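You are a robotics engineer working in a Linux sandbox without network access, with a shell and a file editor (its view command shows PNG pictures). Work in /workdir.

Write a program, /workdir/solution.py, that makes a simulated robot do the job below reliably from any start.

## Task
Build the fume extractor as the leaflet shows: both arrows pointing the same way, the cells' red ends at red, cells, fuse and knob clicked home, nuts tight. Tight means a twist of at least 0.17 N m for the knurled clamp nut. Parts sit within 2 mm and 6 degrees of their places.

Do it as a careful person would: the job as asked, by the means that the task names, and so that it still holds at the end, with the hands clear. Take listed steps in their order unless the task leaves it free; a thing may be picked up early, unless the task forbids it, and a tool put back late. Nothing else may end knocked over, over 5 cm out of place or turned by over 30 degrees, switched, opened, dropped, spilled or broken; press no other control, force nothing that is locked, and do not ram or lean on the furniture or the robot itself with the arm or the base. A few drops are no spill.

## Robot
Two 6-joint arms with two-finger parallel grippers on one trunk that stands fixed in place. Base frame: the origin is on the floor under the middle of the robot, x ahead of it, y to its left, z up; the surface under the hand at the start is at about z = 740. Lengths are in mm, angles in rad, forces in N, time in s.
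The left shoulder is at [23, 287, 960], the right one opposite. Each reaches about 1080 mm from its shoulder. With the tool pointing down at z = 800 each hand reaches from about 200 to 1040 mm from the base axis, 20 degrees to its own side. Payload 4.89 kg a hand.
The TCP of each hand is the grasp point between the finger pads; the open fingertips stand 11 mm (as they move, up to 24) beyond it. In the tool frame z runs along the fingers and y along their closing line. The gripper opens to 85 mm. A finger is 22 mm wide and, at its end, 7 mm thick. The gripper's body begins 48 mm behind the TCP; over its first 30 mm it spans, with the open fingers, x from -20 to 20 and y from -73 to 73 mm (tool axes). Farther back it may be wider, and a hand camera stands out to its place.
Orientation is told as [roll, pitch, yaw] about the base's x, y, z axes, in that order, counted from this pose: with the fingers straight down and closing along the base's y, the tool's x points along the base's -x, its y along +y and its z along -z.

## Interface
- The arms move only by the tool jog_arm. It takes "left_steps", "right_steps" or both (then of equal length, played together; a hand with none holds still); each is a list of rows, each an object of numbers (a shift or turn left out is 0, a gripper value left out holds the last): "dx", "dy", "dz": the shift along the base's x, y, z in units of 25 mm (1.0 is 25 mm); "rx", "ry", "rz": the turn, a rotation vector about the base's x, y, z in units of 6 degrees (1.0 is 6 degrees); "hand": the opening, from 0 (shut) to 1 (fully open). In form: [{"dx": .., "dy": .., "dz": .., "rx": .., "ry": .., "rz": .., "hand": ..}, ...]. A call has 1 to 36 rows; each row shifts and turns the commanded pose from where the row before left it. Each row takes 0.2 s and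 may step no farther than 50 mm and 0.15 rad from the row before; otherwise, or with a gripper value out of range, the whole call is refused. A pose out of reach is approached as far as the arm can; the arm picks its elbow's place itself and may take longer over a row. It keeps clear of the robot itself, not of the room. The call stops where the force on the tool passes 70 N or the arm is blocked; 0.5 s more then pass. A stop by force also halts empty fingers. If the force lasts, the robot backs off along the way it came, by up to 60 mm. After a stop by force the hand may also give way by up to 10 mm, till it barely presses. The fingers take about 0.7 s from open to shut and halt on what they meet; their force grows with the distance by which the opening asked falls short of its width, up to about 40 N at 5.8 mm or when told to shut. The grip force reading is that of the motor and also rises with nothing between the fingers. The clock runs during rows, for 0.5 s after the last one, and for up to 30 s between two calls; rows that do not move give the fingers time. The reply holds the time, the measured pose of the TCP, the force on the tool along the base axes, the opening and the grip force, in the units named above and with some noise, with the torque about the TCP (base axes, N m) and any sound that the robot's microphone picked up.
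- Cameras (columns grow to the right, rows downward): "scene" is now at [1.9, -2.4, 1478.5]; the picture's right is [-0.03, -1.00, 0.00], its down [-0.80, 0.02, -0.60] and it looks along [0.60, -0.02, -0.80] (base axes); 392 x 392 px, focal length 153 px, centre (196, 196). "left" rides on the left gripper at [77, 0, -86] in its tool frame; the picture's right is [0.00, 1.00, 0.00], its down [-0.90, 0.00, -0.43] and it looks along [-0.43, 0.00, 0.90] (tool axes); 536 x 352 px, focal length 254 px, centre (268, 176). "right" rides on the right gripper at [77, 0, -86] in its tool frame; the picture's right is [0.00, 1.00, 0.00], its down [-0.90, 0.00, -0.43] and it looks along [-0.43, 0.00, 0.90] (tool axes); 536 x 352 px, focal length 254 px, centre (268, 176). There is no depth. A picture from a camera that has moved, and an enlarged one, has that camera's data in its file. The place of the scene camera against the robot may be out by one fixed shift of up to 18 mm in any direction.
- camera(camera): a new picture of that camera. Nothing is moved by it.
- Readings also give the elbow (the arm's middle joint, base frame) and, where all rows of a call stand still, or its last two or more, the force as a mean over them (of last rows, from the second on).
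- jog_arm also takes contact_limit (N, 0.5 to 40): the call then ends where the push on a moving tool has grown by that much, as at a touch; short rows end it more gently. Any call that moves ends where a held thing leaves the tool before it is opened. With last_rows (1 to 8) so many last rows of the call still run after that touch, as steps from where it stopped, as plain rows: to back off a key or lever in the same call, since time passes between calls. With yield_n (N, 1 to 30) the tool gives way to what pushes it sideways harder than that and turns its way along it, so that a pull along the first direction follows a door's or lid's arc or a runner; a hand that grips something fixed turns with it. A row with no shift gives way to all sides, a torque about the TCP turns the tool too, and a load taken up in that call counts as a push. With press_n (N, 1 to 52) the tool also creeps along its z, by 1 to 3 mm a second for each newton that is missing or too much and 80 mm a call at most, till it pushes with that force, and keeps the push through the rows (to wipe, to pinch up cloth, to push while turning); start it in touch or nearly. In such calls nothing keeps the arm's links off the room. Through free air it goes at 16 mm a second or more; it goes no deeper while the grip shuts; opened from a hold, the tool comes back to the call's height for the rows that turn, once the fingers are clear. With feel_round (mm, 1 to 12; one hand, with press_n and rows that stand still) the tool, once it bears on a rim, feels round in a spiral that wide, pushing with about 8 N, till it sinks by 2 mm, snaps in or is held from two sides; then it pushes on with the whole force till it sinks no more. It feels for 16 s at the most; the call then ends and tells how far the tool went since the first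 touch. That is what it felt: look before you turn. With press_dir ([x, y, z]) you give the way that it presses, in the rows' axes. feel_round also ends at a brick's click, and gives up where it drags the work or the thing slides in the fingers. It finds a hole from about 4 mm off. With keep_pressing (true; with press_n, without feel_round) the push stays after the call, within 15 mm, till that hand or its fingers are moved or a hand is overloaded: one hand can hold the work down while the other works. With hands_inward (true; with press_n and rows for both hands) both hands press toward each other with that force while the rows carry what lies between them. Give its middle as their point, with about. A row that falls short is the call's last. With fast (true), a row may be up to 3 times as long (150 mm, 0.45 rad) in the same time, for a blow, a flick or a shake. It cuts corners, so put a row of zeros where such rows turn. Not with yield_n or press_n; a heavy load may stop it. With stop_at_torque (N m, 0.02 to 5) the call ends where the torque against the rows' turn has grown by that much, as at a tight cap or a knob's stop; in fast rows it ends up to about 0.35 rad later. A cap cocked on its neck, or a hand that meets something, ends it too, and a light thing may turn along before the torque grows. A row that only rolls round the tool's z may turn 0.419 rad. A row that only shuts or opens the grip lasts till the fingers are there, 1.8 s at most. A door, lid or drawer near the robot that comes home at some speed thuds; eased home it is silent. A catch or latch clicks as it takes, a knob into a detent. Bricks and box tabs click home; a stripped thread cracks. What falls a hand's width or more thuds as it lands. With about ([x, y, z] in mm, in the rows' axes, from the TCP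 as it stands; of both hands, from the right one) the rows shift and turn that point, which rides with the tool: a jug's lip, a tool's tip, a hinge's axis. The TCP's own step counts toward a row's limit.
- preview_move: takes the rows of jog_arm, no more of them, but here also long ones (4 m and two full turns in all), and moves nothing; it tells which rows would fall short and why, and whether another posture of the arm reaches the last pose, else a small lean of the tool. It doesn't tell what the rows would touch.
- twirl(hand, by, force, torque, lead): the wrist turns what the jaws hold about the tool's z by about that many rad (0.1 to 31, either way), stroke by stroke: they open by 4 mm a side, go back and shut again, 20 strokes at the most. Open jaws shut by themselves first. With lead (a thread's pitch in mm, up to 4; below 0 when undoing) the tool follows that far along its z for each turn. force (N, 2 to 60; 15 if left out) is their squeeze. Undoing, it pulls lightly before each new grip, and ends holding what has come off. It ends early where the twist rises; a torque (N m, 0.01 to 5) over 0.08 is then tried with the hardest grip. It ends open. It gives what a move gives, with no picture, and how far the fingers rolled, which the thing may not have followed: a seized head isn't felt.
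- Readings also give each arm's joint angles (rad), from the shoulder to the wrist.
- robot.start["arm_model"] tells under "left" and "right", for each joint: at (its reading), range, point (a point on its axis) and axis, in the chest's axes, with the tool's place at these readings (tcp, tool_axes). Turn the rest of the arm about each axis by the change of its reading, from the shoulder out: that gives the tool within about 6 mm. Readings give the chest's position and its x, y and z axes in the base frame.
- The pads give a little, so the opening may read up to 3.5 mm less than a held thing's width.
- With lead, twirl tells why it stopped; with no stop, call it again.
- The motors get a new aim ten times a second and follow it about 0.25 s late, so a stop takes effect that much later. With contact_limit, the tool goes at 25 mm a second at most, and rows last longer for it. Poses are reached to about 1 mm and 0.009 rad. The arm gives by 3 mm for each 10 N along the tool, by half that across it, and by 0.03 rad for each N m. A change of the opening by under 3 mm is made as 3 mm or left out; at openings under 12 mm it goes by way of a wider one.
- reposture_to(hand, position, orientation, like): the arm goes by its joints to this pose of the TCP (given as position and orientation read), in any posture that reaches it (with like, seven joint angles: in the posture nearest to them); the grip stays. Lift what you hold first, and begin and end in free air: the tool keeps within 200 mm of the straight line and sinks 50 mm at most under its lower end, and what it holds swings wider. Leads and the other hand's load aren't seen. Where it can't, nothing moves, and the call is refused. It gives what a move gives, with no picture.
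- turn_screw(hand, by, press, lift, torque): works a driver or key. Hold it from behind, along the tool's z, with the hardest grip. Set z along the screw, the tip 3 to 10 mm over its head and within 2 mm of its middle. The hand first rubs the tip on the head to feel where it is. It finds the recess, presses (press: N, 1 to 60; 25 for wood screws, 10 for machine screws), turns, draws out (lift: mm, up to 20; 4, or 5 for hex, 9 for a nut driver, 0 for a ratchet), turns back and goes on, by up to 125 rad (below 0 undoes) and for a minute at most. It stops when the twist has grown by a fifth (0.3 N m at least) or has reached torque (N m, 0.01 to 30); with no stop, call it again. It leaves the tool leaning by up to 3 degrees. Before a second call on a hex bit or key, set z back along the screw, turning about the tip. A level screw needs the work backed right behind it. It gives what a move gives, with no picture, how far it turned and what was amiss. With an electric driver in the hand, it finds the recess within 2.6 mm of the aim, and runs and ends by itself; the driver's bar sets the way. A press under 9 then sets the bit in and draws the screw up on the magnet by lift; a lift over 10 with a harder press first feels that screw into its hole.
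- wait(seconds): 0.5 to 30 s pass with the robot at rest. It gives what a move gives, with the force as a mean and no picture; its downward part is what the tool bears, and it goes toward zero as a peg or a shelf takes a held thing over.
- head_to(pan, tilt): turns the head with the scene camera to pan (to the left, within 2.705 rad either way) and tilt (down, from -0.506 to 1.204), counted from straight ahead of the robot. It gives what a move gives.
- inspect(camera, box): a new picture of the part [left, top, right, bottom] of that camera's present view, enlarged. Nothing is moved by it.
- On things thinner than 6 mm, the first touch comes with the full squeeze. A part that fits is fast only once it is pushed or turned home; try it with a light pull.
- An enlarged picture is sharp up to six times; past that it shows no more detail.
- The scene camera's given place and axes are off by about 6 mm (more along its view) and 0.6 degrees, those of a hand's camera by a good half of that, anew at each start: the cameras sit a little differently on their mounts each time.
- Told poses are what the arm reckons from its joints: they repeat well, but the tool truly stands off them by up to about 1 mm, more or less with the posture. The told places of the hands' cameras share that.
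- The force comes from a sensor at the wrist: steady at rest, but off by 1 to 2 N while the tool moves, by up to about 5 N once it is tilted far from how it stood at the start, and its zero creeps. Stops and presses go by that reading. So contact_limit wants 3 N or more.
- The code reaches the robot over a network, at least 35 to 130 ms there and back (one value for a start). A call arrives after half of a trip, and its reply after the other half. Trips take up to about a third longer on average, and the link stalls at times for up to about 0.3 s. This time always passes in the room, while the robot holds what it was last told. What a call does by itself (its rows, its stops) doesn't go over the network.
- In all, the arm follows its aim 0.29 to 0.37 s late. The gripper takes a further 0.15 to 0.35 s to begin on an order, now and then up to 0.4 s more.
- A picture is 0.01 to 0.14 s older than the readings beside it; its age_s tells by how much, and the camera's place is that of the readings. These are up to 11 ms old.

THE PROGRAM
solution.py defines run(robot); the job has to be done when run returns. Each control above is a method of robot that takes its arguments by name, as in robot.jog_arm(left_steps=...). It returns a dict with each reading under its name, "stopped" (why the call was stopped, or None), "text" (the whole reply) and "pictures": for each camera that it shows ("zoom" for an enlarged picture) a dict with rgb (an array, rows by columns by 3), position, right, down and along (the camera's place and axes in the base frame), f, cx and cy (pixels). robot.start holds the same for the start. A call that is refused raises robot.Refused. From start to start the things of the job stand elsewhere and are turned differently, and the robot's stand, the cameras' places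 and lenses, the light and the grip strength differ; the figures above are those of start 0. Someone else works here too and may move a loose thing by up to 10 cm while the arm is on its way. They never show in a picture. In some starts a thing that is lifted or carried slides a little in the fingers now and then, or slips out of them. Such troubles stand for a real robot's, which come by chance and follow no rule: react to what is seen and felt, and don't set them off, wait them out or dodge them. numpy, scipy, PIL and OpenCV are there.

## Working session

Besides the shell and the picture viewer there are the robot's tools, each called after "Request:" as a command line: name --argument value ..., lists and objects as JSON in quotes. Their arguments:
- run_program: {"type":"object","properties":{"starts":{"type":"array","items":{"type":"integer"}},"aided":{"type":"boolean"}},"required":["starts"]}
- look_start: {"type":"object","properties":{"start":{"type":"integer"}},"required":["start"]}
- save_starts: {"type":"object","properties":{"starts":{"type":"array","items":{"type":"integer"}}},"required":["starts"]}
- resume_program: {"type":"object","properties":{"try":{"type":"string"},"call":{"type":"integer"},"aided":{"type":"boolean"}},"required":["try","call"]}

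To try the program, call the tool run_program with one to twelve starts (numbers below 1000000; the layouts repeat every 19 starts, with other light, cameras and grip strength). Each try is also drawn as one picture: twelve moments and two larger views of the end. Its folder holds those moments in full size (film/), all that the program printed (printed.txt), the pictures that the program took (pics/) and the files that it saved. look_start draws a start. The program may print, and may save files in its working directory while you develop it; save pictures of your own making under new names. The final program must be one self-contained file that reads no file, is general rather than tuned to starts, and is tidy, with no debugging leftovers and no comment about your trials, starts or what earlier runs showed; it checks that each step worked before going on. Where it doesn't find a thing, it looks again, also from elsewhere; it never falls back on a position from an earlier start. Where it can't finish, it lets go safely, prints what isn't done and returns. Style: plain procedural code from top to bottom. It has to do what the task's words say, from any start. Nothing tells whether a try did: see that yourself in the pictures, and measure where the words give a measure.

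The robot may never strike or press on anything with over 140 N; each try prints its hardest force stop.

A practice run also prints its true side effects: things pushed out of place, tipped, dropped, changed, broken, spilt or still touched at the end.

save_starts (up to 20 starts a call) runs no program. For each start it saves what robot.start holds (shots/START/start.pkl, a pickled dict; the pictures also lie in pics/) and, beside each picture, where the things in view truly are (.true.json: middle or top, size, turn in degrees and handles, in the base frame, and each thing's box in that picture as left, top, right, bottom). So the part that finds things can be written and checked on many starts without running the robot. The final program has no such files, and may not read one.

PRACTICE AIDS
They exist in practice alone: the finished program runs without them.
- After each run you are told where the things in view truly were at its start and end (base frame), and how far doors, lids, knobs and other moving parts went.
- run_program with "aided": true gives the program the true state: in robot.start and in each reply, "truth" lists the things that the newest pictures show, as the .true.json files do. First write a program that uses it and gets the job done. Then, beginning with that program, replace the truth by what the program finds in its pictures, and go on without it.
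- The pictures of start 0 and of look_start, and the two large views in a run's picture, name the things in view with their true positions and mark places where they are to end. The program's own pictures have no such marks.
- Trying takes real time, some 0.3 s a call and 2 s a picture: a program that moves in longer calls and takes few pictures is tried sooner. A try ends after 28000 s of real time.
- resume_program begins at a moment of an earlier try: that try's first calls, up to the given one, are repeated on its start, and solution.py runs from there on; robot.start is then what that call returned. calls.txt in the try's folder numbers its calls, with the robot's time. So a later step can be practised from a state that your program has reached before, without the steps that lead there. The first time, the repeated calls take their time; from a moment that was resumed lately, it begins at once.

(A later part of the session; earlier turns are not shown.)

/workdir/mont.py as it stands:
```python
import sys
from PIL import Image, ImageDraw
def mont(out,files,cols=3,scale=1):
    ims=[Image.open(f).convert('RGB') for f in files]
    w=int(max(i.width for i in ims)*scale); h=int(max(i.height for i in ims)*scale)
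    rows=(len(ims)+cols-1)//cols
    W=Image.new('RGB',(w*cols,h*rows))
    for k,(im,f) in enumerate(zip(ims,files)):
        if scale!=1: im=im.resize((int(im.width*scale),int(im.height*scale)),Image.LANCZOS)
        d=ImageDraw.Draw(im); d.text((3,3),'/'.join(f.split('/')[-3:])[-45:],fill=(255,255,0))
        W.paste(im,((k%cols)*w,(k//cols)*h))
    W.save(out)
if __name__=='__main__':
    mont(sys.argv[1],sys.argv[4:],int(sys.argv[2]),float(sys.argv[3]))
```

View /workdir/start0/pics/000_scene.png

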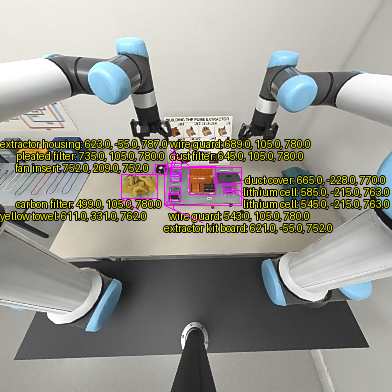

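```bash
cd /workdir; for k in 7 1 0 6; do echo == $k; grep -v jog_arm runs/012_start$k/log.txt | grep -E "recognise|=====|survey" | head -42 | cut -c1-170; done; ls runs/012_start7/pics | head -40
```

```text
== 7
[  39.6 c28] ======= fan
[  39.6 c28] >> survey fan
[  43.8 c31] recognise cell 1 w 0.80 sup 0.86 col 0.93 n 169 at [ -75.06 -163.33    5.16] up [-0.17 -0.05  0.98] 1.6s o001_r_cell.jpg
[  43.8 c32] recognise cell 1 w 0.77 sup 0.84 col 0.92 n 84 at [ -31.22 -166.69   -0.89] up [ 0.  -0.1  1. ] 1.7s o002_r_cell.jpg
[  43.8 c33] recognise carbon filter 1 w 0.86 sup 0.86 col 1.00 n 302 at [-122.45  162.06   24.87] up [ 0.02 -0.01  1.  ] 1.5s o003_r_carbon_filter.jpg
[  43.8 c34] recognise cover 1 w 0.32 sup 0.34 col 0.96 n 249 at [  59.88 -155.27   26.65] up [-0.11 -0.03  0.99] 1.5s o004_r_cover.jpg
[  43.8 c35] recognise cover 1 w 0.16 sup 0.32 col 0.50 n 107 at [118.42 149.91  11.42] up [0.06 0.18 0.98] 1.6s o005_r_cover.jpg
[  43.8 c36] recognise cover 1 w 0.25 sup 0.29 col 0.89 n 257 at [-59.82 171.01   9.26] up [-0.34  0.03  0.94] 0.9s o006_r_cover.jpg
[  43.8 c37] recognise cover 1 w 0.03 sup 0.10 col 0.34 n 320 at [-145.51 -171.97    1.38] up [0.1  0.09 0.99] 1.8s o007_r_cover.jpg
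[  43.8 c38] recognise fan 1 w 0.14 sup 0.31 col 0.45 n 256 at [  92.92 -138.61   13.87] up [-0.13 -0.96 -0.24] 2.2s o008_r_fan.jpg
[  43.8 c39] recognise fan 1 w 0.83 sup 0.83 col 0.99 n 270 at [-29.42 159.66  28.99] up [-0. -0.  1.] 2.4s o009_r_fan.jpg
[  43.8 c40] recognise knob 1 w 0.61 sup 0.68 col 0.89 n 196 at [-137.69  -79.29    9.77] up [-0.11  0.03  0.99] 1.7s o010_r_knob.jpg
[  43.8 c41] recognise fuse 1 w 0.93 sup 0.93 col 1.00 n 199 at [-205.87   90.82  -12.53] up [ 0.99  0.03 -0.11] 1.6s o011_r_fuse.jpg
[  43.8 c42] recognise nut 1 w 0.11 sup 0.51 col 0.21 n 147 at [  19.47 -115.64    8.14] up [ 0.96 -0.02  0.29] 1.4s o012_r_nut.jpg
[  43.8 c43] recognise nut 1 w 0.10 sup 0.27 col 0.36 n 174 at [  96.41 -113.31    6.36] up [0.99 0.14 0.05] 1.6s o013_r_nut.jpg
[  43.8 c44] recognise nut 1 w 0.22 sup 0.29 col 0.77 n 93 at [-108.66  138.04   10.75] up [ 1.   -0.02  0.06] 0.8s o014_r_nut.jpg
[  43.8 c45] recognise nut 1 w 0.07 sup 0.60 col 0.11 n 169 at [105.32 137.94  13.67] up [ 0.99 -0.15  0.06] 1.2s o015_r_nut.jpg
[  43.8 c46] recognise nut 1 w 0.08 sup 0.51 col 0.15 n 147 at [  19.66 -115.78    7.72] up [ 0.96 -0.01  0.29] 0.9s o016_r_nut.jpg
[  43.8 c47] recognise nut 1 w 0.06 sup 0.34 col 0.17 n 130 at [ 100.17 -118.32    5.2 ] up [ 0.99  0.01 -0.11] 1.1s o017_r_nut.jpg
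[  43.8 c48] recognise nut 1 w 0.29 sup 0.33 col 0.88 n 72 at [-110.81  141.1    -1.09] up [-0.08  0.17  0.98] 0.9s o018_r_nut.jpg
[  43.8 c49] recognise nut 1 w 0.10 sup 0.63 col 0.15 n 150 at [107.61 139.01  10.54] up [ 0.99 -0.15  0.05] 0.9s o019_r_nut.jpg
[  43.8 c50] recognise pleated filter 1 w 0.60 sup 0.60 col 1.00 n 87 at [ 90.19 155.58  12.95] up [0.05 0.16 0.99] 1.2s o020_r_pleated_filter.jpg
[  43.8 c51] recognise wire guard 1 w 0.79 sup 0.79 col 1.00 n 366 at [-79.32 159.83  28.81] up [ 0. -0.  1.] 2.5s o021_r_wire_guard.jpg
[  43.8 c52] recognise wire guard 1 w 0.74 sup 0.81 col 0.91 n 273 at [-135.95  143.42   44.21] up [ 0.24 -0.17  0.96] 1.3s o022_r_wire_guard.jpg
[  71.0 c55] recognise dust filter 1 w 0.97 sup 0.97 col 1.00 n 122 at [ 22.43 153.16  17.49] up [-0.14  0.02  0.99] 1.0s o023_r_dust_filter.jpg
[  71.0 c56] recognise cover 1 w 0.12 sup 0.19 col 0.64 n 196 at [ 25.69 125.04   7.97] up [0.15 0.34 0.93] 1.0s o024_r_cover.jpg
[  71.0 c57] recognise cover 1 w 0.25 sup 0.36 col 1.00 n 42 at [65.68 -2.68 -7.7 ] up [ 0.18 -0.2   0.96] 0.9s o025_r_cover.jpg
[  71.0 c58] recognise cover 1 w 0.08 sup 0.25 col 0.33 n 138 at [ 25.09 433.06  -0.83] up [0.3  0.11 0.95] 0.6s o026_r_cover.jpg
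[  71.0 c59] recognise nut 1 w 0.50 sup 0.59 col 0.85 n 148 at [-10.88 154.15  11.42] up [1.   0.09 0.01] 0.8s o027_r_nut.jpg
[  71.0 c60] recognise nut 1 w 0.39 sup 0.40 col 0.98 n 105 at [ 37.87 149.4   18.17] up [ 0.99 -0.   -0.11] 1.2s o028_r_nut.jpg
[  82.4 c64] recognise cover 1 w 0.68 sup 0.68 col 1.00 n 480 at [  66.51 -158.97   21.43] up [-0.01 -0.01  1.  ] 1.2s o029_r_cover.jpg
[  82.4 c64] << survey None
[  93.8 c69] recognise fan 2 w 0.81 sup 0.82 col 0.99 n 540 at [-30.82 159.78  30.18] up [-0.01  0.    1.  ] 0.5s o030_r_fan.jpg
[  93.8 c69] recognise fan 2 w 0.81 sup 0.82 col 0.99 n 540 at [-30.81 159.78  30.18] up [-0.01  0.    1.  ] 3.5s o031_r_fan.jpg
[ 151.0 c112] recognise fan 2 w 0.76 sup 0.88 col 0.86 n 400 at [ 32.25 -35.67  34.15] up [ 0. -0.  1.] 1.0s o043_r_fan.jpg
[ 151.0 c112] recognise fan 2 w 0.76 sup 0.88 col 0.86 n 400 at [ 32.25 -35.67  34.15] up [ 0. -0.  1.] 3.9s o044_r_fan.jpg
[ 151.0 c113] ======= done fan True [0.64 0.41 0.24]
[ 151.0 c113] ======= dust filter
[ 162.6 c117] recognise dust filter 2 w 0.80 sup 0.84 col 0.96 n 404 at [ 21.88 160.25  29.49] up [-0.01 -0.01  1.  ] 0.5s o045_r_dust_filter.jpg
[ 162.6 c117] recognise dust filter 2 w 0.80 sup 0.84 col 0.96 n 404 at [ 21.88 160.26  29.49] up [-0.01 -0.01  1.  ] 2.3s o046_r_dust_filter.jpg
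[ 210.7 c150] recognise dust filter 2 w 0.81 sup 0.92 col 0.88 n 355 at [32.2  44.83 34.36] up [ 0.   -0.01  1.  ] 0.5s o054_r_dust_filter.jpg
[ 210.7 c150] recognise dust filter 2 w 0.81 sup 0.92 col 0.88 n 355 at [32.2  44.83 34.36] up [ 0.   -0.01  1.  ] 2.4s o055_r_dust_filter.jpg
== 1
[  39.9 c28] ======= fan
[  39.9 c28] >> survey fan
[  43.9 c31] recognise cell 1 w 0.72 sup 0.78 col 0.91 n 84 at [ -32.04 -164.99    0.83] up [ 0.01 -0.08  1.  ] 1.1s o001_r_cell.jpg
[  43.9 c32] recognise cell 1 w 0.77 sup 0.85 col 0.90 n 163 at [ -97.48 -167.09    6.61] up [ 0.23 -0.02  0.97] 1.5s o002_r_cell.jpg
[  43.9 c33] recognise carbon filter 1 w 0.85 sup 0.85 col 1.00 n 339 at [-122.81  162.36   26.56] up [ 0.03 -0.02  1.  ] 1.0s o003_r_carbon_filter.jpg
[  43.9 c34] recognise cover 1 w 0.48 sup 0.48 col 1.00 n 240 at [  62.89 -155.33   25.38] up [-0.07  0.02  1.  ] 1.0s o004_r_cover.jpg
[  43.9 c35] recognise fan 1 w 0.50 sup 0.54 col 0.92 n 225 at [-27.2  164.14  23.19] up [ 0.03 -0.02  1.  ] 1.6s o005_r_fan.jpg
[  43.9 c36] recognise knob 1 w 0.72 sup 0.72 col 1.00 n 143 at [-115.22 -107.12   -1.87] up [-0.03 -0.03  1.  ] 1.3s o006_r_knob.jpg
[  43.9 c37] recognise fuse 1 w 0.94 sup 0.94 col 1.00 n 185 at [-197.34  -89.57   -5.67] up [ 1.   -0.09 -0.04] 1.4s o007_r_fuse.jpg
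[  43.9 c38] recognise nut 1 w 0.34 sup 0.47 col 0.73 n 117 at [-110.34  141.84    5.29] up [ 1. -0. -0.] 1.1s o008_r_nut.jpg
[  43.9 c39] recognise nut 1 w 0.08 sup 0.64 col 0.17 n 46 at [ 61.36 148.39  13.83] up [ 1.   -0.07 -0.01] 1.0s o009_r_nut.jpg
[  43.9 c40] recognise nut 1 w 0.14 sup 0.63 col 0.23 n 107 at [108.99 140.6    7.67] up [ 1.   -0.    0.02] 1.5s o010_r_nut.jpg
[  43.9 c41] recognise nut 1 w 0.90 sup 0.90 col 1.00 n 166 at [-220.57 -169.02   -4.35] up [ 0.01 -0.    1.  ] 2.1s o011_r_nut.jpg
[  43.9 c42] recognise nut 1 w 0.38 sup 0.53 col 0.71 n 121 at [-111.93  138.73    8.13] up [ 1. -0. -0.] 1.4s o012_r_nut.jpg
[  43.9 c43] recognise pleated filter 1 w 0.55 sup 0.57 col 0.96 n 136 at [118.24 168.42  25.07] up [ 0.14 -0.07  0.99] 1.2s o013_r_pleated_filter.jpg
[  43.9 c44] recognise wire guard 1 w 0.79 sup 0.79 col 1.00 n 358 at [-79.58 160.41  28.83] up [ 0. -0.  1.] 1.3s o014_r_wire_guard.jpg
[  43.9 c45] recognise wire guard 1 w 0.62 sup 0.62 col 1.00 n 339 at [-152.08 -176.87   11.86] up [ 0.08 -0.09  0.99] 1.6s o015_r_wire_guard.jpg
[  64.1 c48] recognise dust filter 1 w 0.96 sup 0.96 col 1.00 n 145 at [ 23.13 157.69  23.7 ] up [-0.04 -0.01  1.  ] 1.7s o016_r_dust_filter.jpg
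[  70.6 c51] << survey None
[  80.5 c56] recognise fan 2 w 0.91 sup 0.91 col 0.99 n 517 at [-29.9  160.18  29.22] up [-0. -0.  1.] 0.7s o017_r_fan.jpg
[  80.5 c56] recognise fan 2 w 0.91 sup 0.92 col 0.99 n 517 at [-29.9  160.18  29.22] up [-0. -0.  1.] 3.7s o018_r_fan.jpg
[ 123.9 c83] recognise fan 2 w 0.83 sup 0.94 col 0.89 n 400 at [ 32.19 -35.8   34.01] up [ 0. -0.  1.] 0.6s o024_r_fan.jpg
[ 123.9 c83] recognise fan 2 w 0.83 sup 0.94 col 0.89 n 400 at [ 32.19 -35.8   34.  ] up [ 0. -0.  1.] 2.9s o025_r_fan.jpg
[ 123.9 c84] ======= done fan True [ 0.28 -0.09  0.23]
[ 123.9 c84] ======= dust filter
[ 135.2 c88] recognise dust filter 2 w 0.84 sup 0.87 col 0.97 n 423 at [ 22.38 159.76  28.7 ] up [ 0. -0.  1.] 0.5s o026_r_dust_filter.jpg
[ 135.2 c88] recognise dust filter 2 w 0.84 sup 0.87 col 0.97 n 423 at [ 22.38 159.76  28.7 ] up [ 0. -0.  1.] 2.2s o027_r_dust_filter.jpg
[ 175.4 c116] recognise dust filter 2 w 0.80 sup 0.89 col 0.90 n 459 at [32.27 44.64 33.55] up [-0.   -0.01  1.  ] 0.6s o033_r_dust_filter.jpg
[ 175.4 c116] recognise dust filter 2 w 0.80 sup 0.89 col 0.90 n 459 at [32.27 44.63 33.55] up [-0.   -0.01  1.  ] 2.5s o034_r_dust_filter.jpg
[ 175.4 c117] ======= done dust filter True [ 0.66 -0.34  0.73]
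[ 175.4 c117] ======= pleated filter
[ 186.0 c121] recognise pleated filter 2 w 0.89 sup 0.93 col 0.96 n 417 at [112.47 159.93  28.82] up [ 0. -0.  1.] 0.5s o035_r_pleated_filter.jpg
[ 186.0 c121] recognise pleated filter 2 w 0.89 sup 0.93 col 0.96 n 417 at [112.47 159.93  28.82] up [ 0. -0.  1.] 2.8s o036_r_pleated_filter.jpg
[ 237.1 c164] recognise pleated filter 2 w 0.66 sup 0.86 col 0.78 n 508 at [32.19 20.55 33.82] up [ 0.01 -0.03  1.  ] 0.6s o048_r_pleated_filter.jpg
[ 237.1 c164] recognise pleated filter 2 w 0.71 sup 0.86 col 0.83 n 508 at [32.19 20.55 33.82] up [-0.01  0.03  1.  ] 2.8s o049_r_pleated_filter.jpg
[ 237.1 c165] ======= done pleated filter True [ 0.65 -0.76  1.92]
[ 237.1 c165] ======= carbon filter
[ 247.9 c169] recognise carbon filter 2 w 0.86 sup 0.89 col 0.97 n 427 at [-123.62  160.36   28.89] up [ 0. -0.  1.] 0.5s o050_r_carbon_filter.jpg
[ 247.9 c169] recognise carbon filter 2 w 0.86 sup 0.89 col 0.97 n 427 at [-123.63  160.37   28.89] up [ 0. -0.  1.] 2.6s o051_r_carbon_filter.jpg
[ 287.9 c197] recognise carbon filter 2 w 0.91 sup 0.93 col 0.98 n 273 at [32.55 -4.58 34.38] up [ 0.   -0.01  1.  ] 0.7s o057_r_carbon_filter.jpg
[ 287.9 c197] recognise carbon filter 2 w 0.91 sup 0.93 col 0.98 n 274 at [32.55 -4.59 34.39] up [ 0.   -0.01  1.  ] 2.8s o058_r_carbon_filter.jpg
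[ 287.9 c198] ======= done carbon filter True [0.65 0.32 0.83]
== 0
[  40.4 c28] ======= fan
[  40.4 c28] >> survey fan
[  44.5 c31] recognise cell 1 w 0.81 sup 0.88 col 0.92 n 183 at [ -75.88 -162.3     7.  ] up [-0.26 -0.03  0.97] 1.4s o001_r_cell.jpg
[  44.5 c32] recognise cell 1 w 0.76 sup 0.86 col 0.89 n 92 at [ -33.21 -164.67    2.32] up [ 0.15 -0.07  0.99] 1.2s o002_r_cell.jpg
[  44.5 c33] recognise carbon filter 1 w 0.88 sup 0.88 col 1.00 n 312 at [-123.35  161.26   26.48] up [ 0.01 -0.    1.  ] 0.9s o003_r_carbon_filter.jpg
[  44.5 c34] recognise cover 1 w 0.22 sup 0.29 col 0.73 n 256 at [  34.64 -146.24   28.79] up [-0.14 -0.03  0.99] 1.3s o004_r_cover.jpg
[  44.5 c35] recognise cover 1 w 0.39 sup 0.59 col 0.67 n 177 at [-106.44  149.79    3.4 ] up [0.12 0.   0.99] 1.1s o005_r_cover.jpg
[  44.5 c36] recognise fan 1 w 0.15 sup 0.26 col 0.56 n 368 at [  51.88 -101.75   37.85] up [0.18 0.08 0.98] 1.8s o006_r_fan.jpg
[  44.5 c37] recognise fan 1 w 0.20 sup 0.59 col 0.33 n 413 at [-142.65 -149.57   33.43] up [ 0.16 -0.09  0.98] 2.6s o007_r_fan.jpg
[  44.5 c38] recognise fan 1 w 0.07 sup 0.15 col 0.46 n 440 at [-205.56 -217.12   24.17] up [-0.17  0.01  0.99] 2.4s o008_r_fan.jpg
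[  44.5 c39] recognise fan 1 w 0.26 sup 0.46 col 0.56 n 191 at [ 97.79 146.36  15.13] up [0.15 0.02 0.99] 2.5s o009_r_fan.jpg
[  44.5 c40] recognise knob 1 w 0.83 sup 0.83 col 1.00 n 156 at [-172.53  -57.9   -10.49] up [ 0.   -0.08  1.  ] 1.6s o010_r_knob.jpg
[  44.5 c41] recognise fuse 1 w 0.59 sup 0.97 col 0.61 n 70 at [-123.94  -38.27   17.37] up [0.15 0.08 0.98] 1.5s o011_r_fuse.jpg
[  44.5 c42] recognise nut 1 w 0.08 sup 0.27 col 0.30 n 148 at [  29.48 -109.12   10.15] up [ 0.98 -0.07 -0.18] 1.6s o012_r_nut.jpg
[  44.5 c43] recognise nut 1 w 0.05 sup 0.40 col 0.13 n 121 at [  67.25 -105.77    3.66] up [ 0.97  0.08 -0.21] 1.4s o013_r_nut.jpg
[  44.5 c44] recognise nut 1 w 0.80 sup 0.92 col 0.87 n 169 at [-165.14 -157.27   -1.33] up [ 0.96 -0.28  0.03] 0.9s o014_r_nut.jpg
[  44.5 c45] recognise nut 1 w 0.09 sup 0.44 col 0.20 n 123 at [  26.39 -108.39    2.19] up [ 0.93 -0.06  0.35] 1.5s o015_r_nut.jpg
[  44.5 c46] recognise nut 1 w 0.04 sup 0.23 col 0.17 n 166 at [  66.26 -106.2     7.19] up [ 0.12 -0.08  0.99] 1.0s o016_r_nut.jpg
[  44.5 c47] recognise nut 1 w 0.08 sup 0.55 col 0.15 n 140 at [108.21 139.76  10.31] up [ 1.   -0.06  0.06] 1.0s o017_r_nut.jpg
[  44.5 c48] recognise nut 1 w 0.92 sup 0.92 col 1.00 n 166 at [-211.51 -209.48   -0.69] up [0.01 0.   1.  ] 1.0s o018_r_nut.jpg
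[  44.5 c49] recognise pleated filter 1 w 0.14 sup 0.18 col 0.75 n 274 at [   1.81 -106.02   33.55] up [-0.01  0.16  0.99] 1.1s o019_r_pleated_filter.jpg
[  44.5 c50] recognise pleated filter 1 w 0.29 sup 0.29 col 0.97 n 368 at [-160.37 -200.78   27.62] up [ 0.04 -0.1   0.99] 2.2s o020_r_pleated_filter.jpg
[  44.5 c51] recognise pleated filter 1 w 0.29 sup 0.40 col 0.72 n 194 at [ 83.24 -85.18  31.37] up [-0.01  0.    1.  ] 1.9s o021_r_pleated_filter.jpg
[  44.5 c52] recognise pleated filter 1 w 0.16 sup 0.16 col 1.00 n 201 at [   5.55 -218.94   37.6 ] up [-0.   -0.01  1.  ] 1.0s o022_r_pleated_filter.jpg
[  44.5 c53] recognise wire guard 1 w 0.81 sup 0.81 col 1.00 n 362 at [-80.34 159.33  30.16] up [-0. -0.  1.] 1.1s o023_r_wire_guard.jpg
[  44.5 c54] recognise wire guard 1 w 0.22 sup 0.24 col 0.92 n 361 at [  -5.05 -102.66   29.54] up [-0.   -0.03  1.  ] 1.2s o024_r_wire_guard.jpg
[  44.5 c55] recognise wire guard 1 w 0.67 sup 0.67 col 1.00 n 335 at [-152.51 -174.56   19.94] up [ 0.16 -0.09  0.98] 1.0s o025_r_wire_guard.jpg
[  77.2 c58] recognise dust filter 1 w 0.91 sup 0.91 col 1.00 n 199 at [ 22.   159.07  27.14] up [-0.01 -0.    1.  ] 0.8s o026_r_dust_filter.jpg
[  77.2 c59] recognise fan 1 w 0.30 sup 0.49 col 0.61 n 226 at [ 29.96 163.5   25.2 ] up [0.09 0.07 0.99] 1.8s o027_r_fan.jpg
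[  77.2 c60] recognise fan 1 w 0.84 sup 0.90 col 0.93 n 448 at [129.04 264.28   1.24] up [ 0.02 -1.   -0.  ] 1.7s o028_r_fan.jpg
[  77.2 c61] recognise pleated filter 1 w 0.82 sup 0.88 col 0.92 n 315 at [112.15 159.67  27.73] up [0. 0. 1.] 1.4s o029_r_pleated_filter.jpg
[  88.5 c64] << survey None
[  98.8 c69] recognise fan 2 w 0.91 sup 0.95 col 0.96 n 794 at [128.78 264.21   1.53] up [-0. -1.  0.] 0.5s o030_r_fan.jpg
[  98.8 c69] recognise fan 2 w 0.91 sup 0.95 col 0.96 n 794 at [128.78 264.21   1.53] up [-0. -1.  0.] 3.2s o031_r_fan.jpg
[ 134.0 c86] recognise fan 2 w 0.10 sup 0.17 col 0.61 n 825 at [-258.07  131.06   51.4 ] up [-0.09 -0.26  0.96] 0.5s o033_r_fan.jpg
[ 134.0 c86] recognise fan 2 w 0.16 sup 0.28 col 0.56 n 823 at [-245.94  134.51   22.39] up [-0.03  0.24  0.97] 3.2s o034_r_fan.jpg
[ 134.0 c86] >> survey fan
[ 141.3 c89] recognise cell 1 w 0.82 sup 0.87 col 0.94 n 197 at [ -76.6  -161.52    8.41] up [-0.13 -0.02  0.99] 1.1s o035_r_cell.jpg
[ 141.3 c90] recognise cell 1 w 0.74 sup 0.89 col 0.83 n 180 at [ -36.23 -161.24    8.97] up [-0.04 -0.02  1.  ] 0.9s o036_r_cell.jpg
[ 141.3 c91] recognise carbon filter 1 w 0.92 sup 0.92 col 1.00 n 312 at [-123.37  161.23   26.77] up [ 0.01 -0.    1.  ] 1.0s o037_r_carbon_filter.jpg
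[ 141.3 c92] recognise cover 1 w 0.16 sup 0.23 col 0.71 n 224 at [-57.85 178.16   5.44] up [-0.14  0.15  0.98] 0.9s o038_r_cover.jpg
[ 141.3 c93] recognise cover 1 w 0.06 sup 0.20 col 0.32 n 407 at [-253.14   74.69  -14.53] up [0.05 0.02 1.  ] 0.9s o039_r_cover.jpg
== 6
[  39.2 c28] ======= fan
[  39.2 c28] >> survey fan
[  43.2 c31] recognise cell 1 w 0.74 sup 0.84 col 0.88 n 212 at [ -36.26 -160.87   10.44] up [-0.15 -0.01  0.99] 1.1s o001_r_cell.jpg
[  43.2 c32] recognise cell 1 w 0.77 sup 0.83 col 0.93 n 184 at [ -75.4  -162.91    6.09] up [-0.37 -0.04  0.93] 1.5s o002_r_cell.jpg
[  43.2 c33] recognise carbon filter 1 w 0.91 sup 0.91 col 1.00 n 312 at [-123.2   161.13   26.57] up [ 0.01 -0.    1.  ] 1.6s o003_r_carbon_filter.jpg
[  43.2 c34] recognise dust filter 1 w 0.95 sup 0.95 col 1.00 n 66 at [ 41.62 144.56  43.94] up [-0.01 -0.    1.  ] 1.2s o004_r_dust_filter.jpg
[  43.2 c35] recognise cover 1 w 0.23 sup 0.28 col 0.80 n 267 at [-44.88 174.48   9.06] up [-0.23 -0.01  0.97] 1.8s o005_r_cover.jpg
[  43.2 c36] recognise cover 1 w 0.36 sup 0.36 col 1.00 n 62 at [107.24 146.67  -1.14] up [0.07 0.01 1.  ] 1.6s o006_r_cover.jpg
[  43.2 c37] recognise fan 1 w 0.87 sup 0.88 col 0.99 n 311 at [-29.93 159.66  29.18] up [-0. -0.  1.] 1.9s o007_r_fan.jpg
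[  43.2 c38] recognise knob 1 w 0.86 sup 0.89 col 0.97 n 156 at [-167.08 -100.36    1.17] up [ 1.   -0.04  0.07] 0.8s o008_r_knob.jpg
[  43.2 c39] recognise fuse 1 w 0.96 sup 0.96 col 1.00 n 211 at [-209.7    33.21   -7.74] up [ 0.99 -0.04 -0.12] 1.8s o009_r_fuse.jpg
[  43.2 c40] recognise nut 1 w 0.41 sup 0.57 col 0.73 n 84 at [-109.73  142.54   -1.58] up [ 1.   -0.08  0.  ] 2.0s o010_r_nut.jpg
[  43.2 c41] recognise nut 1 w 0.86 sup 0.86 col 1.00 n 166 at [-166.63 -169.29   -3.45] up [ 0.01 -0.01  1.  ] 2.2s o011_r_nut.jpg
[  43.2 c42] recognise pleated filter 1 w 0.73 sup 0.73 col 1.00 n 106 at [ 90.23 157.92  17.84] up [-0.06 -0.06  1.  ] 1.8s o012_r_pleated_filter.jpg
[  43.2 c43] recognise wire guard 1 w 0.80 sup 0.80 col 1.00 n 355 at [-79.05 160.85  26.74] up [-0. -0.  1.] 1.6s o013_r_wire_guard.jpg
[  43.2 c44] recognise wire guard 1 w 0.56 sup 0.63 col 0.89 n 343 at [  -4.45 -214.83   21.54] up [ 0.01 -0.4   0.92] 1.3s o014_r_wire_guard.jpg
[  68.0 c49] << survey None
[  78.0 c54] recognise fan 2 w 0.93 sup 0.94 col 0.99 n 530 at [-29.98 160.06  29.17] up [ 0. -0.  1.] 0.6s o015_r_fan.jpg
[  78.0 c54] recognise fan 2 w 0.93 sup 0.94 col 0.99 n 530 at [-29.98 160.06  29.17] up [ 0. -0.  1.] 4.8s o016_r_fan.jpg
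[ 122.7 c82] recognise fan 2 w 0.77 sup 0.90 col 0.85 n 401 at [ 32.34 -35.95  34.02] up [ 0. -0.  1.] 0.6s o022_r_fan.jpg
[ 122.7 c82] recognise fan 2 w 0.77 sup 0.90 col 0.85 n 400 at [ 32.34 -35.95  34.02] up [ 0. -0.  1.] 2.9s o023_r_fan.jpg
[ 122.7 c83] ======= done fan True [ 0.44 -0.22  0.47]
[ 122.7 c83] ======= dust filter
[ 134.0 c87] recognise dust filter 2 w 0.20 sup 0.38 col 0.52 n 616 at [ 42.78 151.96  28.92] up [-0.01  0.01  1.  ] 0.6s o024_r_dust_filter.jpg
[ 134.0 c87] recognise dust filter 2 w 0.80 sup 0.85 col 0.95 n 551 at [ 21.73 160.27  29.37] up [0. 0. 1.] 2.3s o025_r_dust_filter.jpg
[ 151.2 c97] >> survey dust filter
[ 154.8 c100] recognise cell 1 w 0.78 sup 0.88 col 0.89 n 215 at [ -76.93 -160.99   10.43] up [ 0.21 -0.02  0.98] 1.2s o027_r_cell.jpg
[ 154.8 c101] recognise cell 1 w 0.77 sup 0.85 col 0.90 n 218 at [ -36.52 -160.9    10.77] up [-0.18 -0.01  0.98] 1.2s o028_r_cell.jpg
[ 154.8 c102] recognise carbon filter 1 w 0.88 sup 0.88 col 1.00 n 295 at [-122.2   163.73   22.43] up [ 0.03 -0.01  1.  ] 0.9s o029_r_carbon_filter.jpg
[ 154.8 c103] recognise cover 1 w 0.25 sup 0.49 col 0.67 n 47 at [ 67.77 157.78   7.51] up [ 0.02 -0.17  0.99] 1.0s o030_r_cover.jpg
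[ 154.8 c104] recognise cover 1 w 0.40 sup 0.40 col 1.00 n 72 at [-62.43 178.05  -2.67] up [-0.14  0.12  0.98] 1.0s o031_r_cover.jpg
[ 154.8 c105] recognise knob 1 w 0.84 sup 0.89 col 0.94 n 158 at [-167.21 -100.58    1.09] up [ 1.   -0.05  0.07] 0.8s o032_r_knob.jpg
[ 154.8 c106] recognise fuse 1 w 0.96 sup 0.96 col 1.00 n 197 at [-209.82   33.06   -8.89] up [ 1.   -0.03  0.  ] 1.0s o033_r_fuse.jpg
[ 154.8 c107] recognise nut 1 w 0.18 sup 0.48 col 0.38 n 71 at [ 56.65 143.43  13.13] up [ 0.99  0.14 -0.06] 1.1s o034_r_nut.jpg
[ 154.8 c108] recognise nut 1 w 0.18 sup 0.54 col 0.33 n 74 at [ 62.49 146.87  18.04] up [1.   0.07 0.04] 1.3s o035_r_nut.jpg
[ 154.8 c109] recognise nut 1 w 0.02 sup 0.54 col 0.03 n 126 at [113.69 142.05  10.85] up [0.99 0.14 0.06] 1.1s o036_r_nut.jpg
[ 154.8 c110] recognise nut 1 w 0.84 sup 0.86 col 0.97 n 166 at [-166.75 -169.45   -3.4 ] up [0.01 0.01 1.  ] 1.6s o037_r_nut.jpg
[ 154.8 c111] recognise nut 1 w 0.89 sup 0.92 col 0.97 n 166 at [-116.69 -215.91    5.99] up [-0.   -0.01  1.  ] 1.3s o038_r_nut.jpg
[ 154.8 c112] recognise pleated filter 1 w 0.91 sup 0.91 col 1.00 n 157 at [125.39 165.35  15.67] up [ 0.   -0.02  1.  ] 1.5s o039_r_pleated_filter.jpg
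[ 154.8 c113] recognise wire guard 1 w 0.81 sup 0.81 col 1.00 n 351 at [-79.05 160.77  26.54] up [ 0. -0.  1.] 1.7s o040_r_wire_guard.jpg
[ 154.8 c114] recognise wire guard 1 w 0.53 sup 0.59 col 0.89 n 367 at [  -6.99 -214.02   27.06] up [-0.03 -0.39  0.92] 1.2s o041_r_wire_guard.jpg
[ 174.8 c117] recognise dust filter 1 w 0.94 sup 0.94 col 1.00 n 122 at [ 22.09 154.29  19.72] up [-0.13  0.01  0.99] 1.0s o042_r_dust_filter.jpg
000_left.json
000_left.png
000_right.json
000_right.png
000_scene.json
000_scene.png
001_zoom.json
001_zoom.png
002_zoom.json
002_zoom.png
003_left.json
003_left.png
004_right.json
004_right.png
008_zoom.json
008_zoom.png
011_zoom.json
011_zoom.png
013_zoom.json
013_zoom.png
016_zoom.json
016_zoom.png
018_zoom.json
018_zoom.png
019_zoom.json
019_zoom.png
023_zoom.json
023_zoom.png
026_zoom.json
026_zoom.png
028_zoom.json
028_zoom.png
031_zoom.json
031_zoom.png
033_zoom.json
033_zoom.png
034_zoom.json
034_zoom.png
037_left.json
037_left.png
```

```bash
cd /workdir; ls runs/012_start7/pics | grep -E "left|right" | grep png | tr '\n' ' '; python3 mont.py /tmp/m.png 2 1.4 $(ls runs/012_start7/pics/*_{left,right}.png | sort | sed -n '5,8p') $(ls runs/012_start0/pics/*_{left,right}.png | sort | sed -n '5,6p')
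```

```text
000_left.png 000_right.png 003_left.png 004_right.png 037_left.png 066_left.png 077_right.png 196_left.png 216_left.png 
```

View /tmp/m.png

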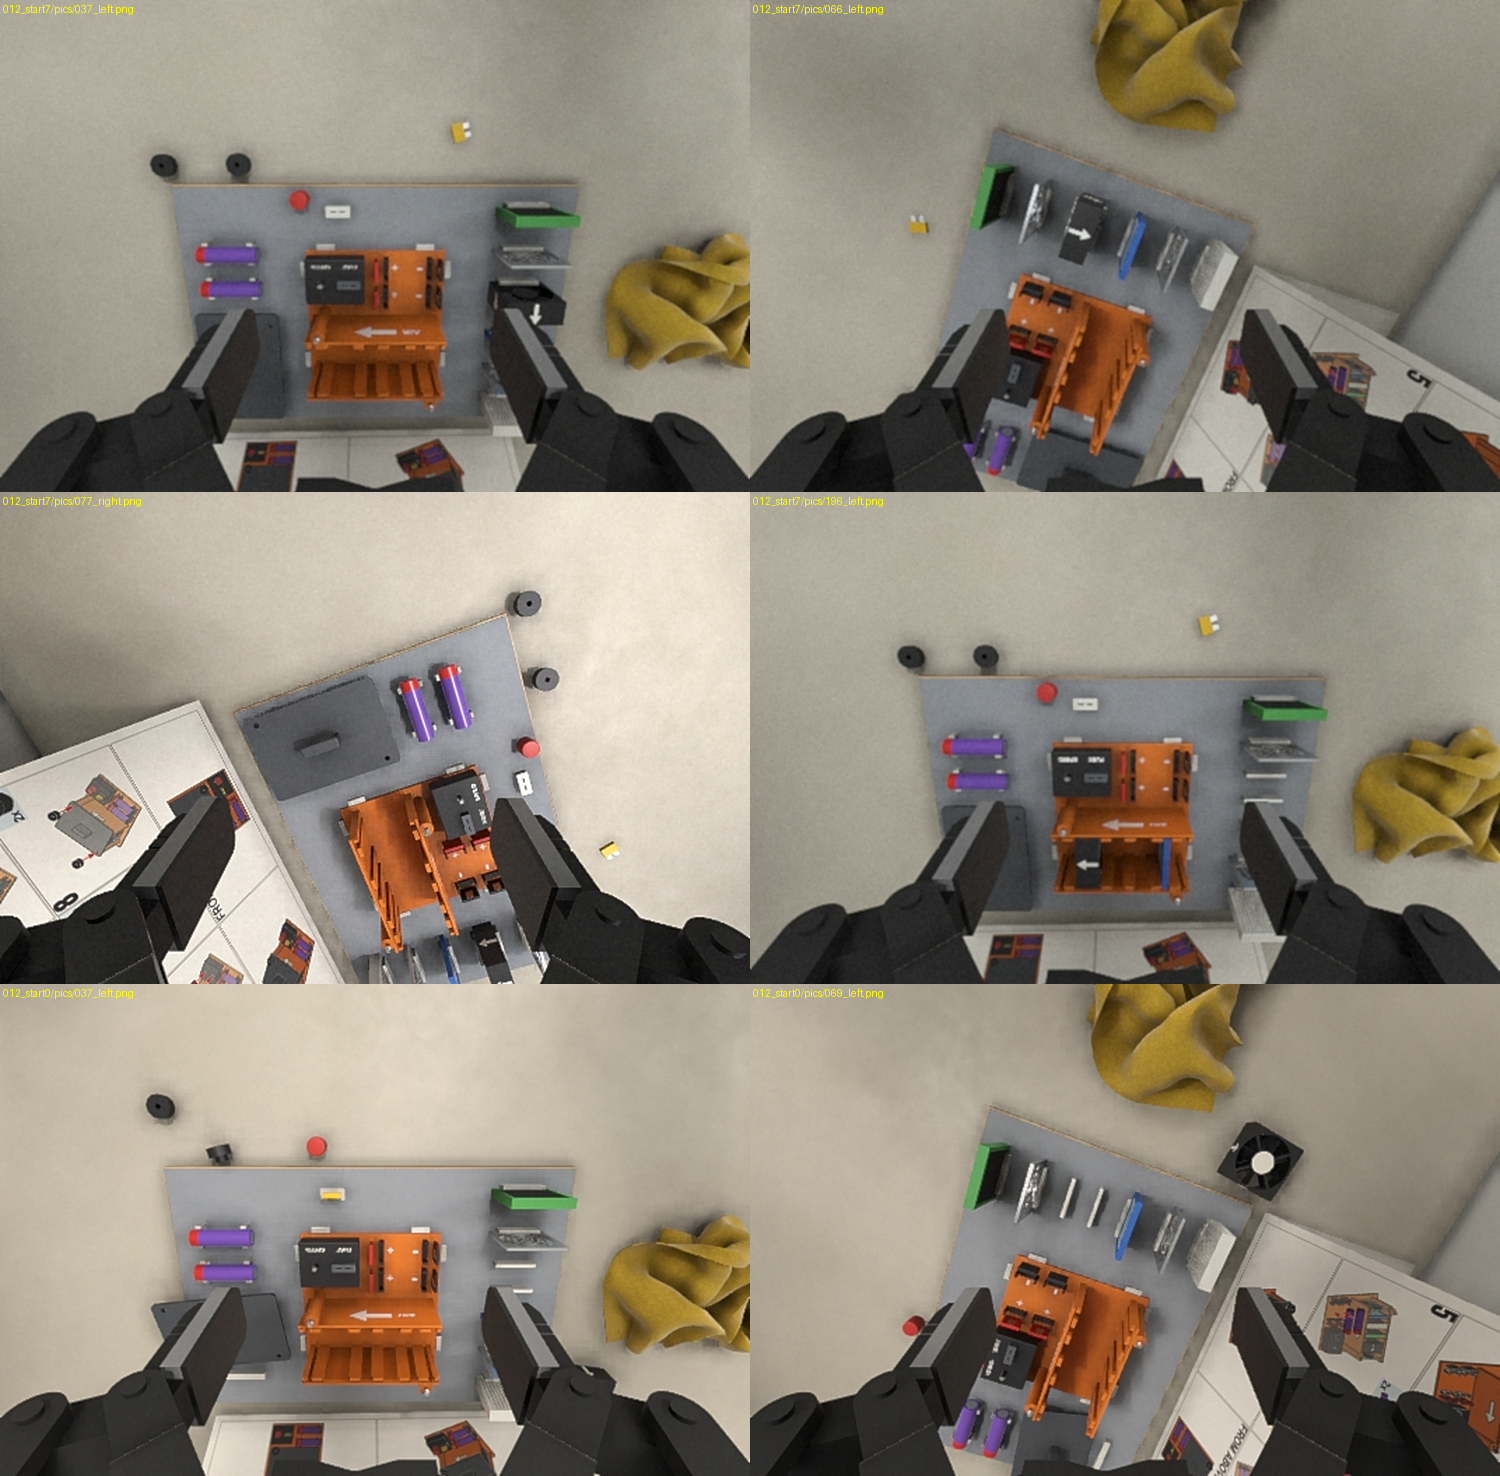

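```bash
cd /workdir; awk '/>> put_in dust/,/<< put_in/' runs/012_start1/log.txt | cut -c1-230; awk '/>> put_in carbon/,/<< put_in/' runs/012_start1/log.txt | cut -c1-230
```

```text
[ 148.2 c95] >> put_in dust filter
[ 149.7 c96]    jog_arm 3  l p=[ 22.9 159.9 165.2] o=[ -0.3   0.2 -90.1] F=[0.3, 0.2, -1.1] M=[-0.02, 0.07, 0.0] w=5.9 g=38.7 
[ 152.8 c97]    jog_arm 12  l p=[ 32.4  44.7 164.4] o=[-0.2 -0.3  0.2] F=[0.7, 0.3, 0.2] M=[-0.05, 0.11, 0.01] w=5.9 g=38.0 
[ 154.0 c98]    jog_arm 3  l p=[ 32.2  44.8 151.1] o=[-0.7 -0.2 -0.3] F=[0.2, -0.4, 0.1] M=[0.05, 0.05, 0.01] w=5.9 g=38.3 
[ 154.0 c99] housing left 0.75 [ 0.22 -0.1  -0.23  0.07  0.03 -0.01]
[ 154.0 c101] housing right 0.69 [-0.29 -0.47  0.21 -0.01  0.14 -0.13]
[ 154.0 c101] settle dust filter w 0.69 sup 0.81 col 0.85 n 436 moved [-0.31  0.24  0.24 -0.28 -0.52  0.47] o029_dust_filter.jpg
[ 154.0 c101] settle dust filter w 0.69 sup 0.81 col 0.85 n 436 moved [-0.31  0.23 -0.94 -0.28 -0.53  0.45] o030_dust_filter.jpg
[ 154.0 c101] hold True change in tool [ 0.67  0.43 -0.24  0.28 -0.53 -0.46]
[ 154.0 c101] >> line_up 
[ 156.1 c102]    jog_arm 1  l p=[ 32.6  44.7 141.9] o=[ 0.2  0.3 -0.7] F=[0.0, 0.3, 0.1] M=[-0.04, 0.01, 0.01] w=5.9 g=38.9 
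[ 157.7 c103]    jog_arm 5  l p=[ 32.6  44.5 137.7] o=[ 0.2  0.3 -0.3] F=[0.6, -0.1, -0.3] M=[0.03, 0.1, 0.01] w=5.9 g=38.6 
[ 157.7 c104] housing left 0.77 [ 0.08 -0.03  0.04 -0.02 -0.02 -0.01]
[ 157.7 c106] housing right 0.7 [-0.35 -0.41  0.13 -0.01  0.15 -0.14]
[ 157.7 c106] settle dust filter w 0.68 sup 0.81 col 0.85 n 435 moved [-0.02  0.07 -0.12  0.01  0.17  0.02] o031_dust_filter.jpg
[ 157.7 c106] settle dust filter w 0.68 sup 0.81 col 0.85 n 435 moved [-0.02  0.07 -0.12  0.01  0.17  0.02] o032_dust_filter.jpg
[ 157.7 c106] hold True change in tool [-0.1   0.07  0.12 -0.    0.17 -0.02]
[ 157.7 c106] << line_up True
[ 157.7 c106] >> sink 
[ 161.4 c107]    jog_arm 10 {'contact_limit': 4} l p=[ 32.9  44.7 128.6] o=[ 0.2  0.3 -0.3] F=[0.3, 0.4, -0.3] M=[-0.04, 0.04, 0.02] w=5.9 g=37.7 
[ 164.7 c108]    jog_arm 13 {'contact_limit': 8} l p=[32.4 45.  76.1] o=[ 0.2  0.3 -0.3] F=[0.4, 0.5, -0.2] M=[-0.07, 0.06, 0.01] w=5.9 g=38.6 
[ 166.4 c109]    jog_arm 5 {'contact_limit': 4} l p=[32.6 44.8 73.7] o=[ 0.2  0.3 -0.3] F=[0.1, 0.5, 0.4] M=[-0.05, 0.01, 0.01] w=5.9 g=38.6 stopped in row 5 (left hand): the force on the tool changed by as much as was asked
[ 166.4 c109] << sink 0.0936219075064173
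[ 167.8 c110]    jog_arm 1  l p=[32.7 44.8 73.6] o=[ 0.2  0.3 -0.3] F=[0.1, 0.5, 0.1] M=[-0.07, 0.03, 0.01] w=17.9 g=0.0 
[ 169.1 c111]    jog_arm 3  l p=[32.5 44.7 87.5] o=[ 0.2  0.3 -0.3] F=[0.6, 0.5, -0.6] M=[-0.07, 0.09, -0.01] w=17.9 g=0.0 
[ 169.1 c111] << put_in True
[ 261.6 c176] >> put_in carbon filter
[ 263.1 c177]    jog_arm 3  l p=[-123.3  159.6  165.9] o=[ -0.1   0.4 -89.8] F=[0.6, 0.4, -0.9] M=[-0.06, 0.12, -0.02] w=10.1 g=40.5 
[ 266.2 c178]    jog_arm 12  l p=[ 32.3  -3.9 164.6] o=[ 0.   0.  -0.1] F=[0.4, 0.9, -0.1] M=[-0.14, 0.07, -0.01] w=10.1 g=40.1 
[ 267.5 c179]    jog_arm 3  l p=[ 32.6  -3.5 151.2] o=[-0.1 -0.5  0.4] F=[0.5, 0.3, 0.0] M=[-0.04, 0.09, -0.01] w=10.1 g=39.4 
[ 267.5 c180] housing left 0.72 [-0.33  0.01 -0.8   0.01  0.3   0.02]
[ 267.5 c182] housing right 0.7 [-0.21 -0.55  0.42 -0.06  0.14 -0.13]
[ 267.5 c182] settle carbon filter w 0.82 sup 0.89 col 0.93 n 443 moved [-0.1   0.16  0.12 -0.32 -0.46  0.38] o053_carbon_filter.jpg
[ 267.5 c182] settle carbon filter w 0.82 sup 0.89 col 0.93 n 443 moved [-0.1   0.16  0.12 -0.32 -0.46  0.38] o054_carbon_filter.jpg
[ 267.5 c182] hold True change in tool [ 0.43  0.38 -0.12  0.32 -0.46 -0.38]
[ 267.5 c182] >> line_up 
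[ 269.6 c183]    jog_arm 2  l p=[ 32.8  -4.6 141.7] o=[ 0.   0.4 -0.5] F=[0.5, 0.7, -0.4] M=[-0.1, 0.08, 0.01] w=10.1 g=39.9 
[ 271.1 c184]    jog_arm 4  l p=[ 32.7  -4.7 138.8] o=[ 0.   0.9 -0.5] F=[0.5, 0.4, -0.1] M=[-0.05, 0.1, 0.01] w=10.1 g=39.3 
[ 271.1 c185] housing left 0.73 [ 0.11  0.13  0.24 -0.01 -0.02 -0.  ]
[ 271.1 c187] housing right 0.71 [-0.3  -0.66  0.09 -0.03  0.14 -0.11]
[ 271.1 c187] settle carbon filter w 0.85 sup 0.91 col 0.92 n 442 moved [0.03 0.   0.09 0.03 0.05 0.03] o055_carbon_filter.jpg
[ 271.1 c187] settle carbon filter w 0.85 sup 0.91 col 0.92 n 442 moved [0.03 0.   0.09 0.03 0.05 0.03] o056_carbon_filter.jpg
[ 271.1 c187] hold True change in tool [-0.07 -0.02 -0.09 -0.03  0.05 -0.03]
[ 271.1 c187] << line_up True
[ 271.1 c187] >> sink 
[ 274.7 c188]    jog_arm 10 {'contact_limit': 4} l p=[ 33.5  -4.3 128.5] o=[ 0.   0.9 -0.5] F=[0.3, 0.7, 0.0] M=[-0.02, 0.06, 0.0] w=10.1 g=39.8 
[ 277.6 c189]    jog_arm 11 {'contact_limit': 8} l p=[33.1 -4.3 87.8] o=[ 0.   0.9 -0.5] F=[0.3, 0.8, 0.0] M=[-0.09, 0.05, 0.01] w=10.1 g=40.0 
[ 279.3 c190]    jog_arm 5 {'contact_limit': 4} l p=[33.4 -4.3 82.3] o=[ 0.   0.9 -0.5] F=[0.6, 0.8, -0.5] M=[-0.11, 0.09, -0.01] w=10.1 g=39.6 
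[ 279.3 c190] << sink 8.379129819359264
[ 280.6 c191]    jog_arm 1  l p=[33.4 -4.4 82.3] o=[ 0.   0.9 -0.5] F=[0.2, 0.8, 0.1] M=[-0.11, 0.04, 0.0] w=14.8 g=0.1 
[ 281.6 c192]    jog_arm 2  l p=[33.4 -4.5 97. ] o=[ 0.   0.9 -0.5] F=[0.1, 0.0, -0.6] M=[0.01, 0.03, -0.01] w=14.8 g=0.1 
[ 281.6 c192] << put_in True
```

```bash
cd /workdir; grep -l twirl runs/*/calls.txt | head; grep -h -i -A12 "twirl" runs/00[5-9]*/log.txt runs/00[5-9]*/printed.txt 2>/dev/null | cut -c1-420 | head -40
```

```text
runs/011_start7/calls.txt
```

```bash
cd /workdir; grep -n -i "twirl" runs/011_start7/calls.txt | cut -c1-400; grep -n -i -B1 -A3 "twirl" runs/011_start7/log.txt runs/011_start7/printed.txt | cut -c1-500 | head -40; grep -rn "rolled" runs/0*/ --include=*.txt | cut -c1-600 | head
```

```text
250:250 367.8 s twirl
251:251 417.7 s twirl
runs/011_start7/log.txt-277-[ 326.2 c249] settle nut sup 0.77 col 1.00 n 91 moved [-0.01  0.08 -0.27  1.23 -0.02  0.06] o071_nut.jpg
runs/011_start7/log.txt:278:[ 367.8 c250]    twirl 0 {'by': 12, 'torque': 0.22, 'lead': 0.8} r p=[ -8.4 -57.9 102.3] o=[   0.3   -0.2 -117.7] F=[-0.1, -0.3, 0.7] M=[0.04, -0.04, -0.01] w=34.5 g=0.2 fingers rolled: 12.008 | strokes: 5
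runs/011_start7/log.txt:279:[ 367.8 c250]   twirl 2.79 ['head pan, tilt: [-0.052, 0.906]', 'fingers rolled: 12.008', 'strokes: 5']
runs/011_start7/log.txt:280:[ 417.7 c251]    twirl 0 {'by': 12, 'torque': 0.22, 'lead': 0.8} r p=[ -7.9 -58.1 101.7] o=[ -0.6  -0.3 -84.9] F=[0.0, 0.4, 0.4] M=[-0.06, -0.02, 0.01] w=34.5 g=0.0 fingers rolled: 12.008 | strokes: 5
runs/011_start7/log.txt:281:[ 417.7 c251]   twirl 2.19 ['head pan, tilt: [-0.052, 0.906]', 'fingers rolled: 12.008', 'strokes: 5']
runs/011_start7/log.txt-282-[ 418.6 c252]    jog_arm 1  r p=[ -7.9 -58.1 101.7] o=[ -0.6  -0.3 -84.9] F=[0.0, 0.3, 0.7] M=[-0.05, -0.03, 0.0] w=34.5 g=0.1 right joints allow a turn about the tool's z of: [1.047, -4.887]
runs/011_start7/log.txt-283-[ 419.8 c253]    jog_arm 3  r p=[ -8.  -58.2 115.1] o=[ -0.6  -0.3 -84.9] F=[-0.1, 0.1, -0.2] M=[0.0, -0.01, -0.01] w=34.5 g=0.0 right joints allow a turn about the tool's z of: [1.047, -4.887]
runs/011_start7/log.txt-284-[ 423.4 c254]    jog_arm 13  r p=[-14.1 -58.5 153.9] o=[  0.1 -15.3   0. ] F=[-0.8, 0.2, 0.7] M=[0.0, -0.06, -0.01] w=34.5 g=0.1 right joints allow a turn about the tool's z of: [2.618, -3.491]
--
runs/011_start7/printed.txt-28-  press 5 4.15 [-0.7, -0.9, 4.9] []
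runs/011_start7/printed.txt:29:  twirl 2.79 ['head pan, tilt: [-0.052, 0.906]', 'fingers rolled: 12.008', 'strokes: 5']
runs/011_start7/printed.txt:30:  twirl 2.19 ['head pan, tilt: [-0.052, 0.906]', 'fingers rolled: 12.008', 'strokes: 5']
runs/011_start7/printed.txt-31-  review nut 0.96 [ 0.44  0.11  1.41 -0.1   0.16 12.69]
runs/011_start7/printed.txt-32-time 427.1 661.0989837646484
runs/011_start7/log.txt:278:[ 367.8 c250]    twirl 0 {'by': 12, 'torque': 0.22, 'lead': 0.8} r p=[ -8.4 -57.9 102.3] o=[   0.3   -0.2 -117.7] F=[-0.1, -0.3, 0.7] M=[0.04, -0.04, -0.01] w=34.5 g=0.2 fingers rolled: 12.008 | strokes: 5
runs/011_start7/log.txt:279:[ 367.8 c250]   twirl 2.79 ['head pan, tilt: [-0.052, 0.906]', 'fingers rolled: 12.008', 'strokes: 5']
runs/011_start7/log.txt:280:[ 417.7 c251]    twirl 0 {'by': 12, 'torque': 0.22, 'lead': 0.8} r p=[ -7.9 -58.1 101.7] o=[ -0.6  -0.3 -84.9] F=[0.0, 0.4, 0.4] M=[-0.06, -0.02, 0.01] w=34.5 g=0.0 fingers rolled: 12.008 | strokes: 5
runs/011_start7/log.txt:281:[ 417.7 c251]   twirl 2.19 ['head pan, tilt: [-0.052, 0.906]', 'fingers rolled: 12.008', 'strokes: 5']
runs/011_start7/printed.txt:29:  twirl 2.79 ['head pan, tilt: [-0.052, 0.906]', 'fingers rolled: 12.008', 'strokes: 5']
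runs/011_start7/printed.txt:30:  twirl 2.19 ['head pan, tilt: [-0.052, 0.906]', 'fingers rolled: 12.008', 'strokes: 5']
```

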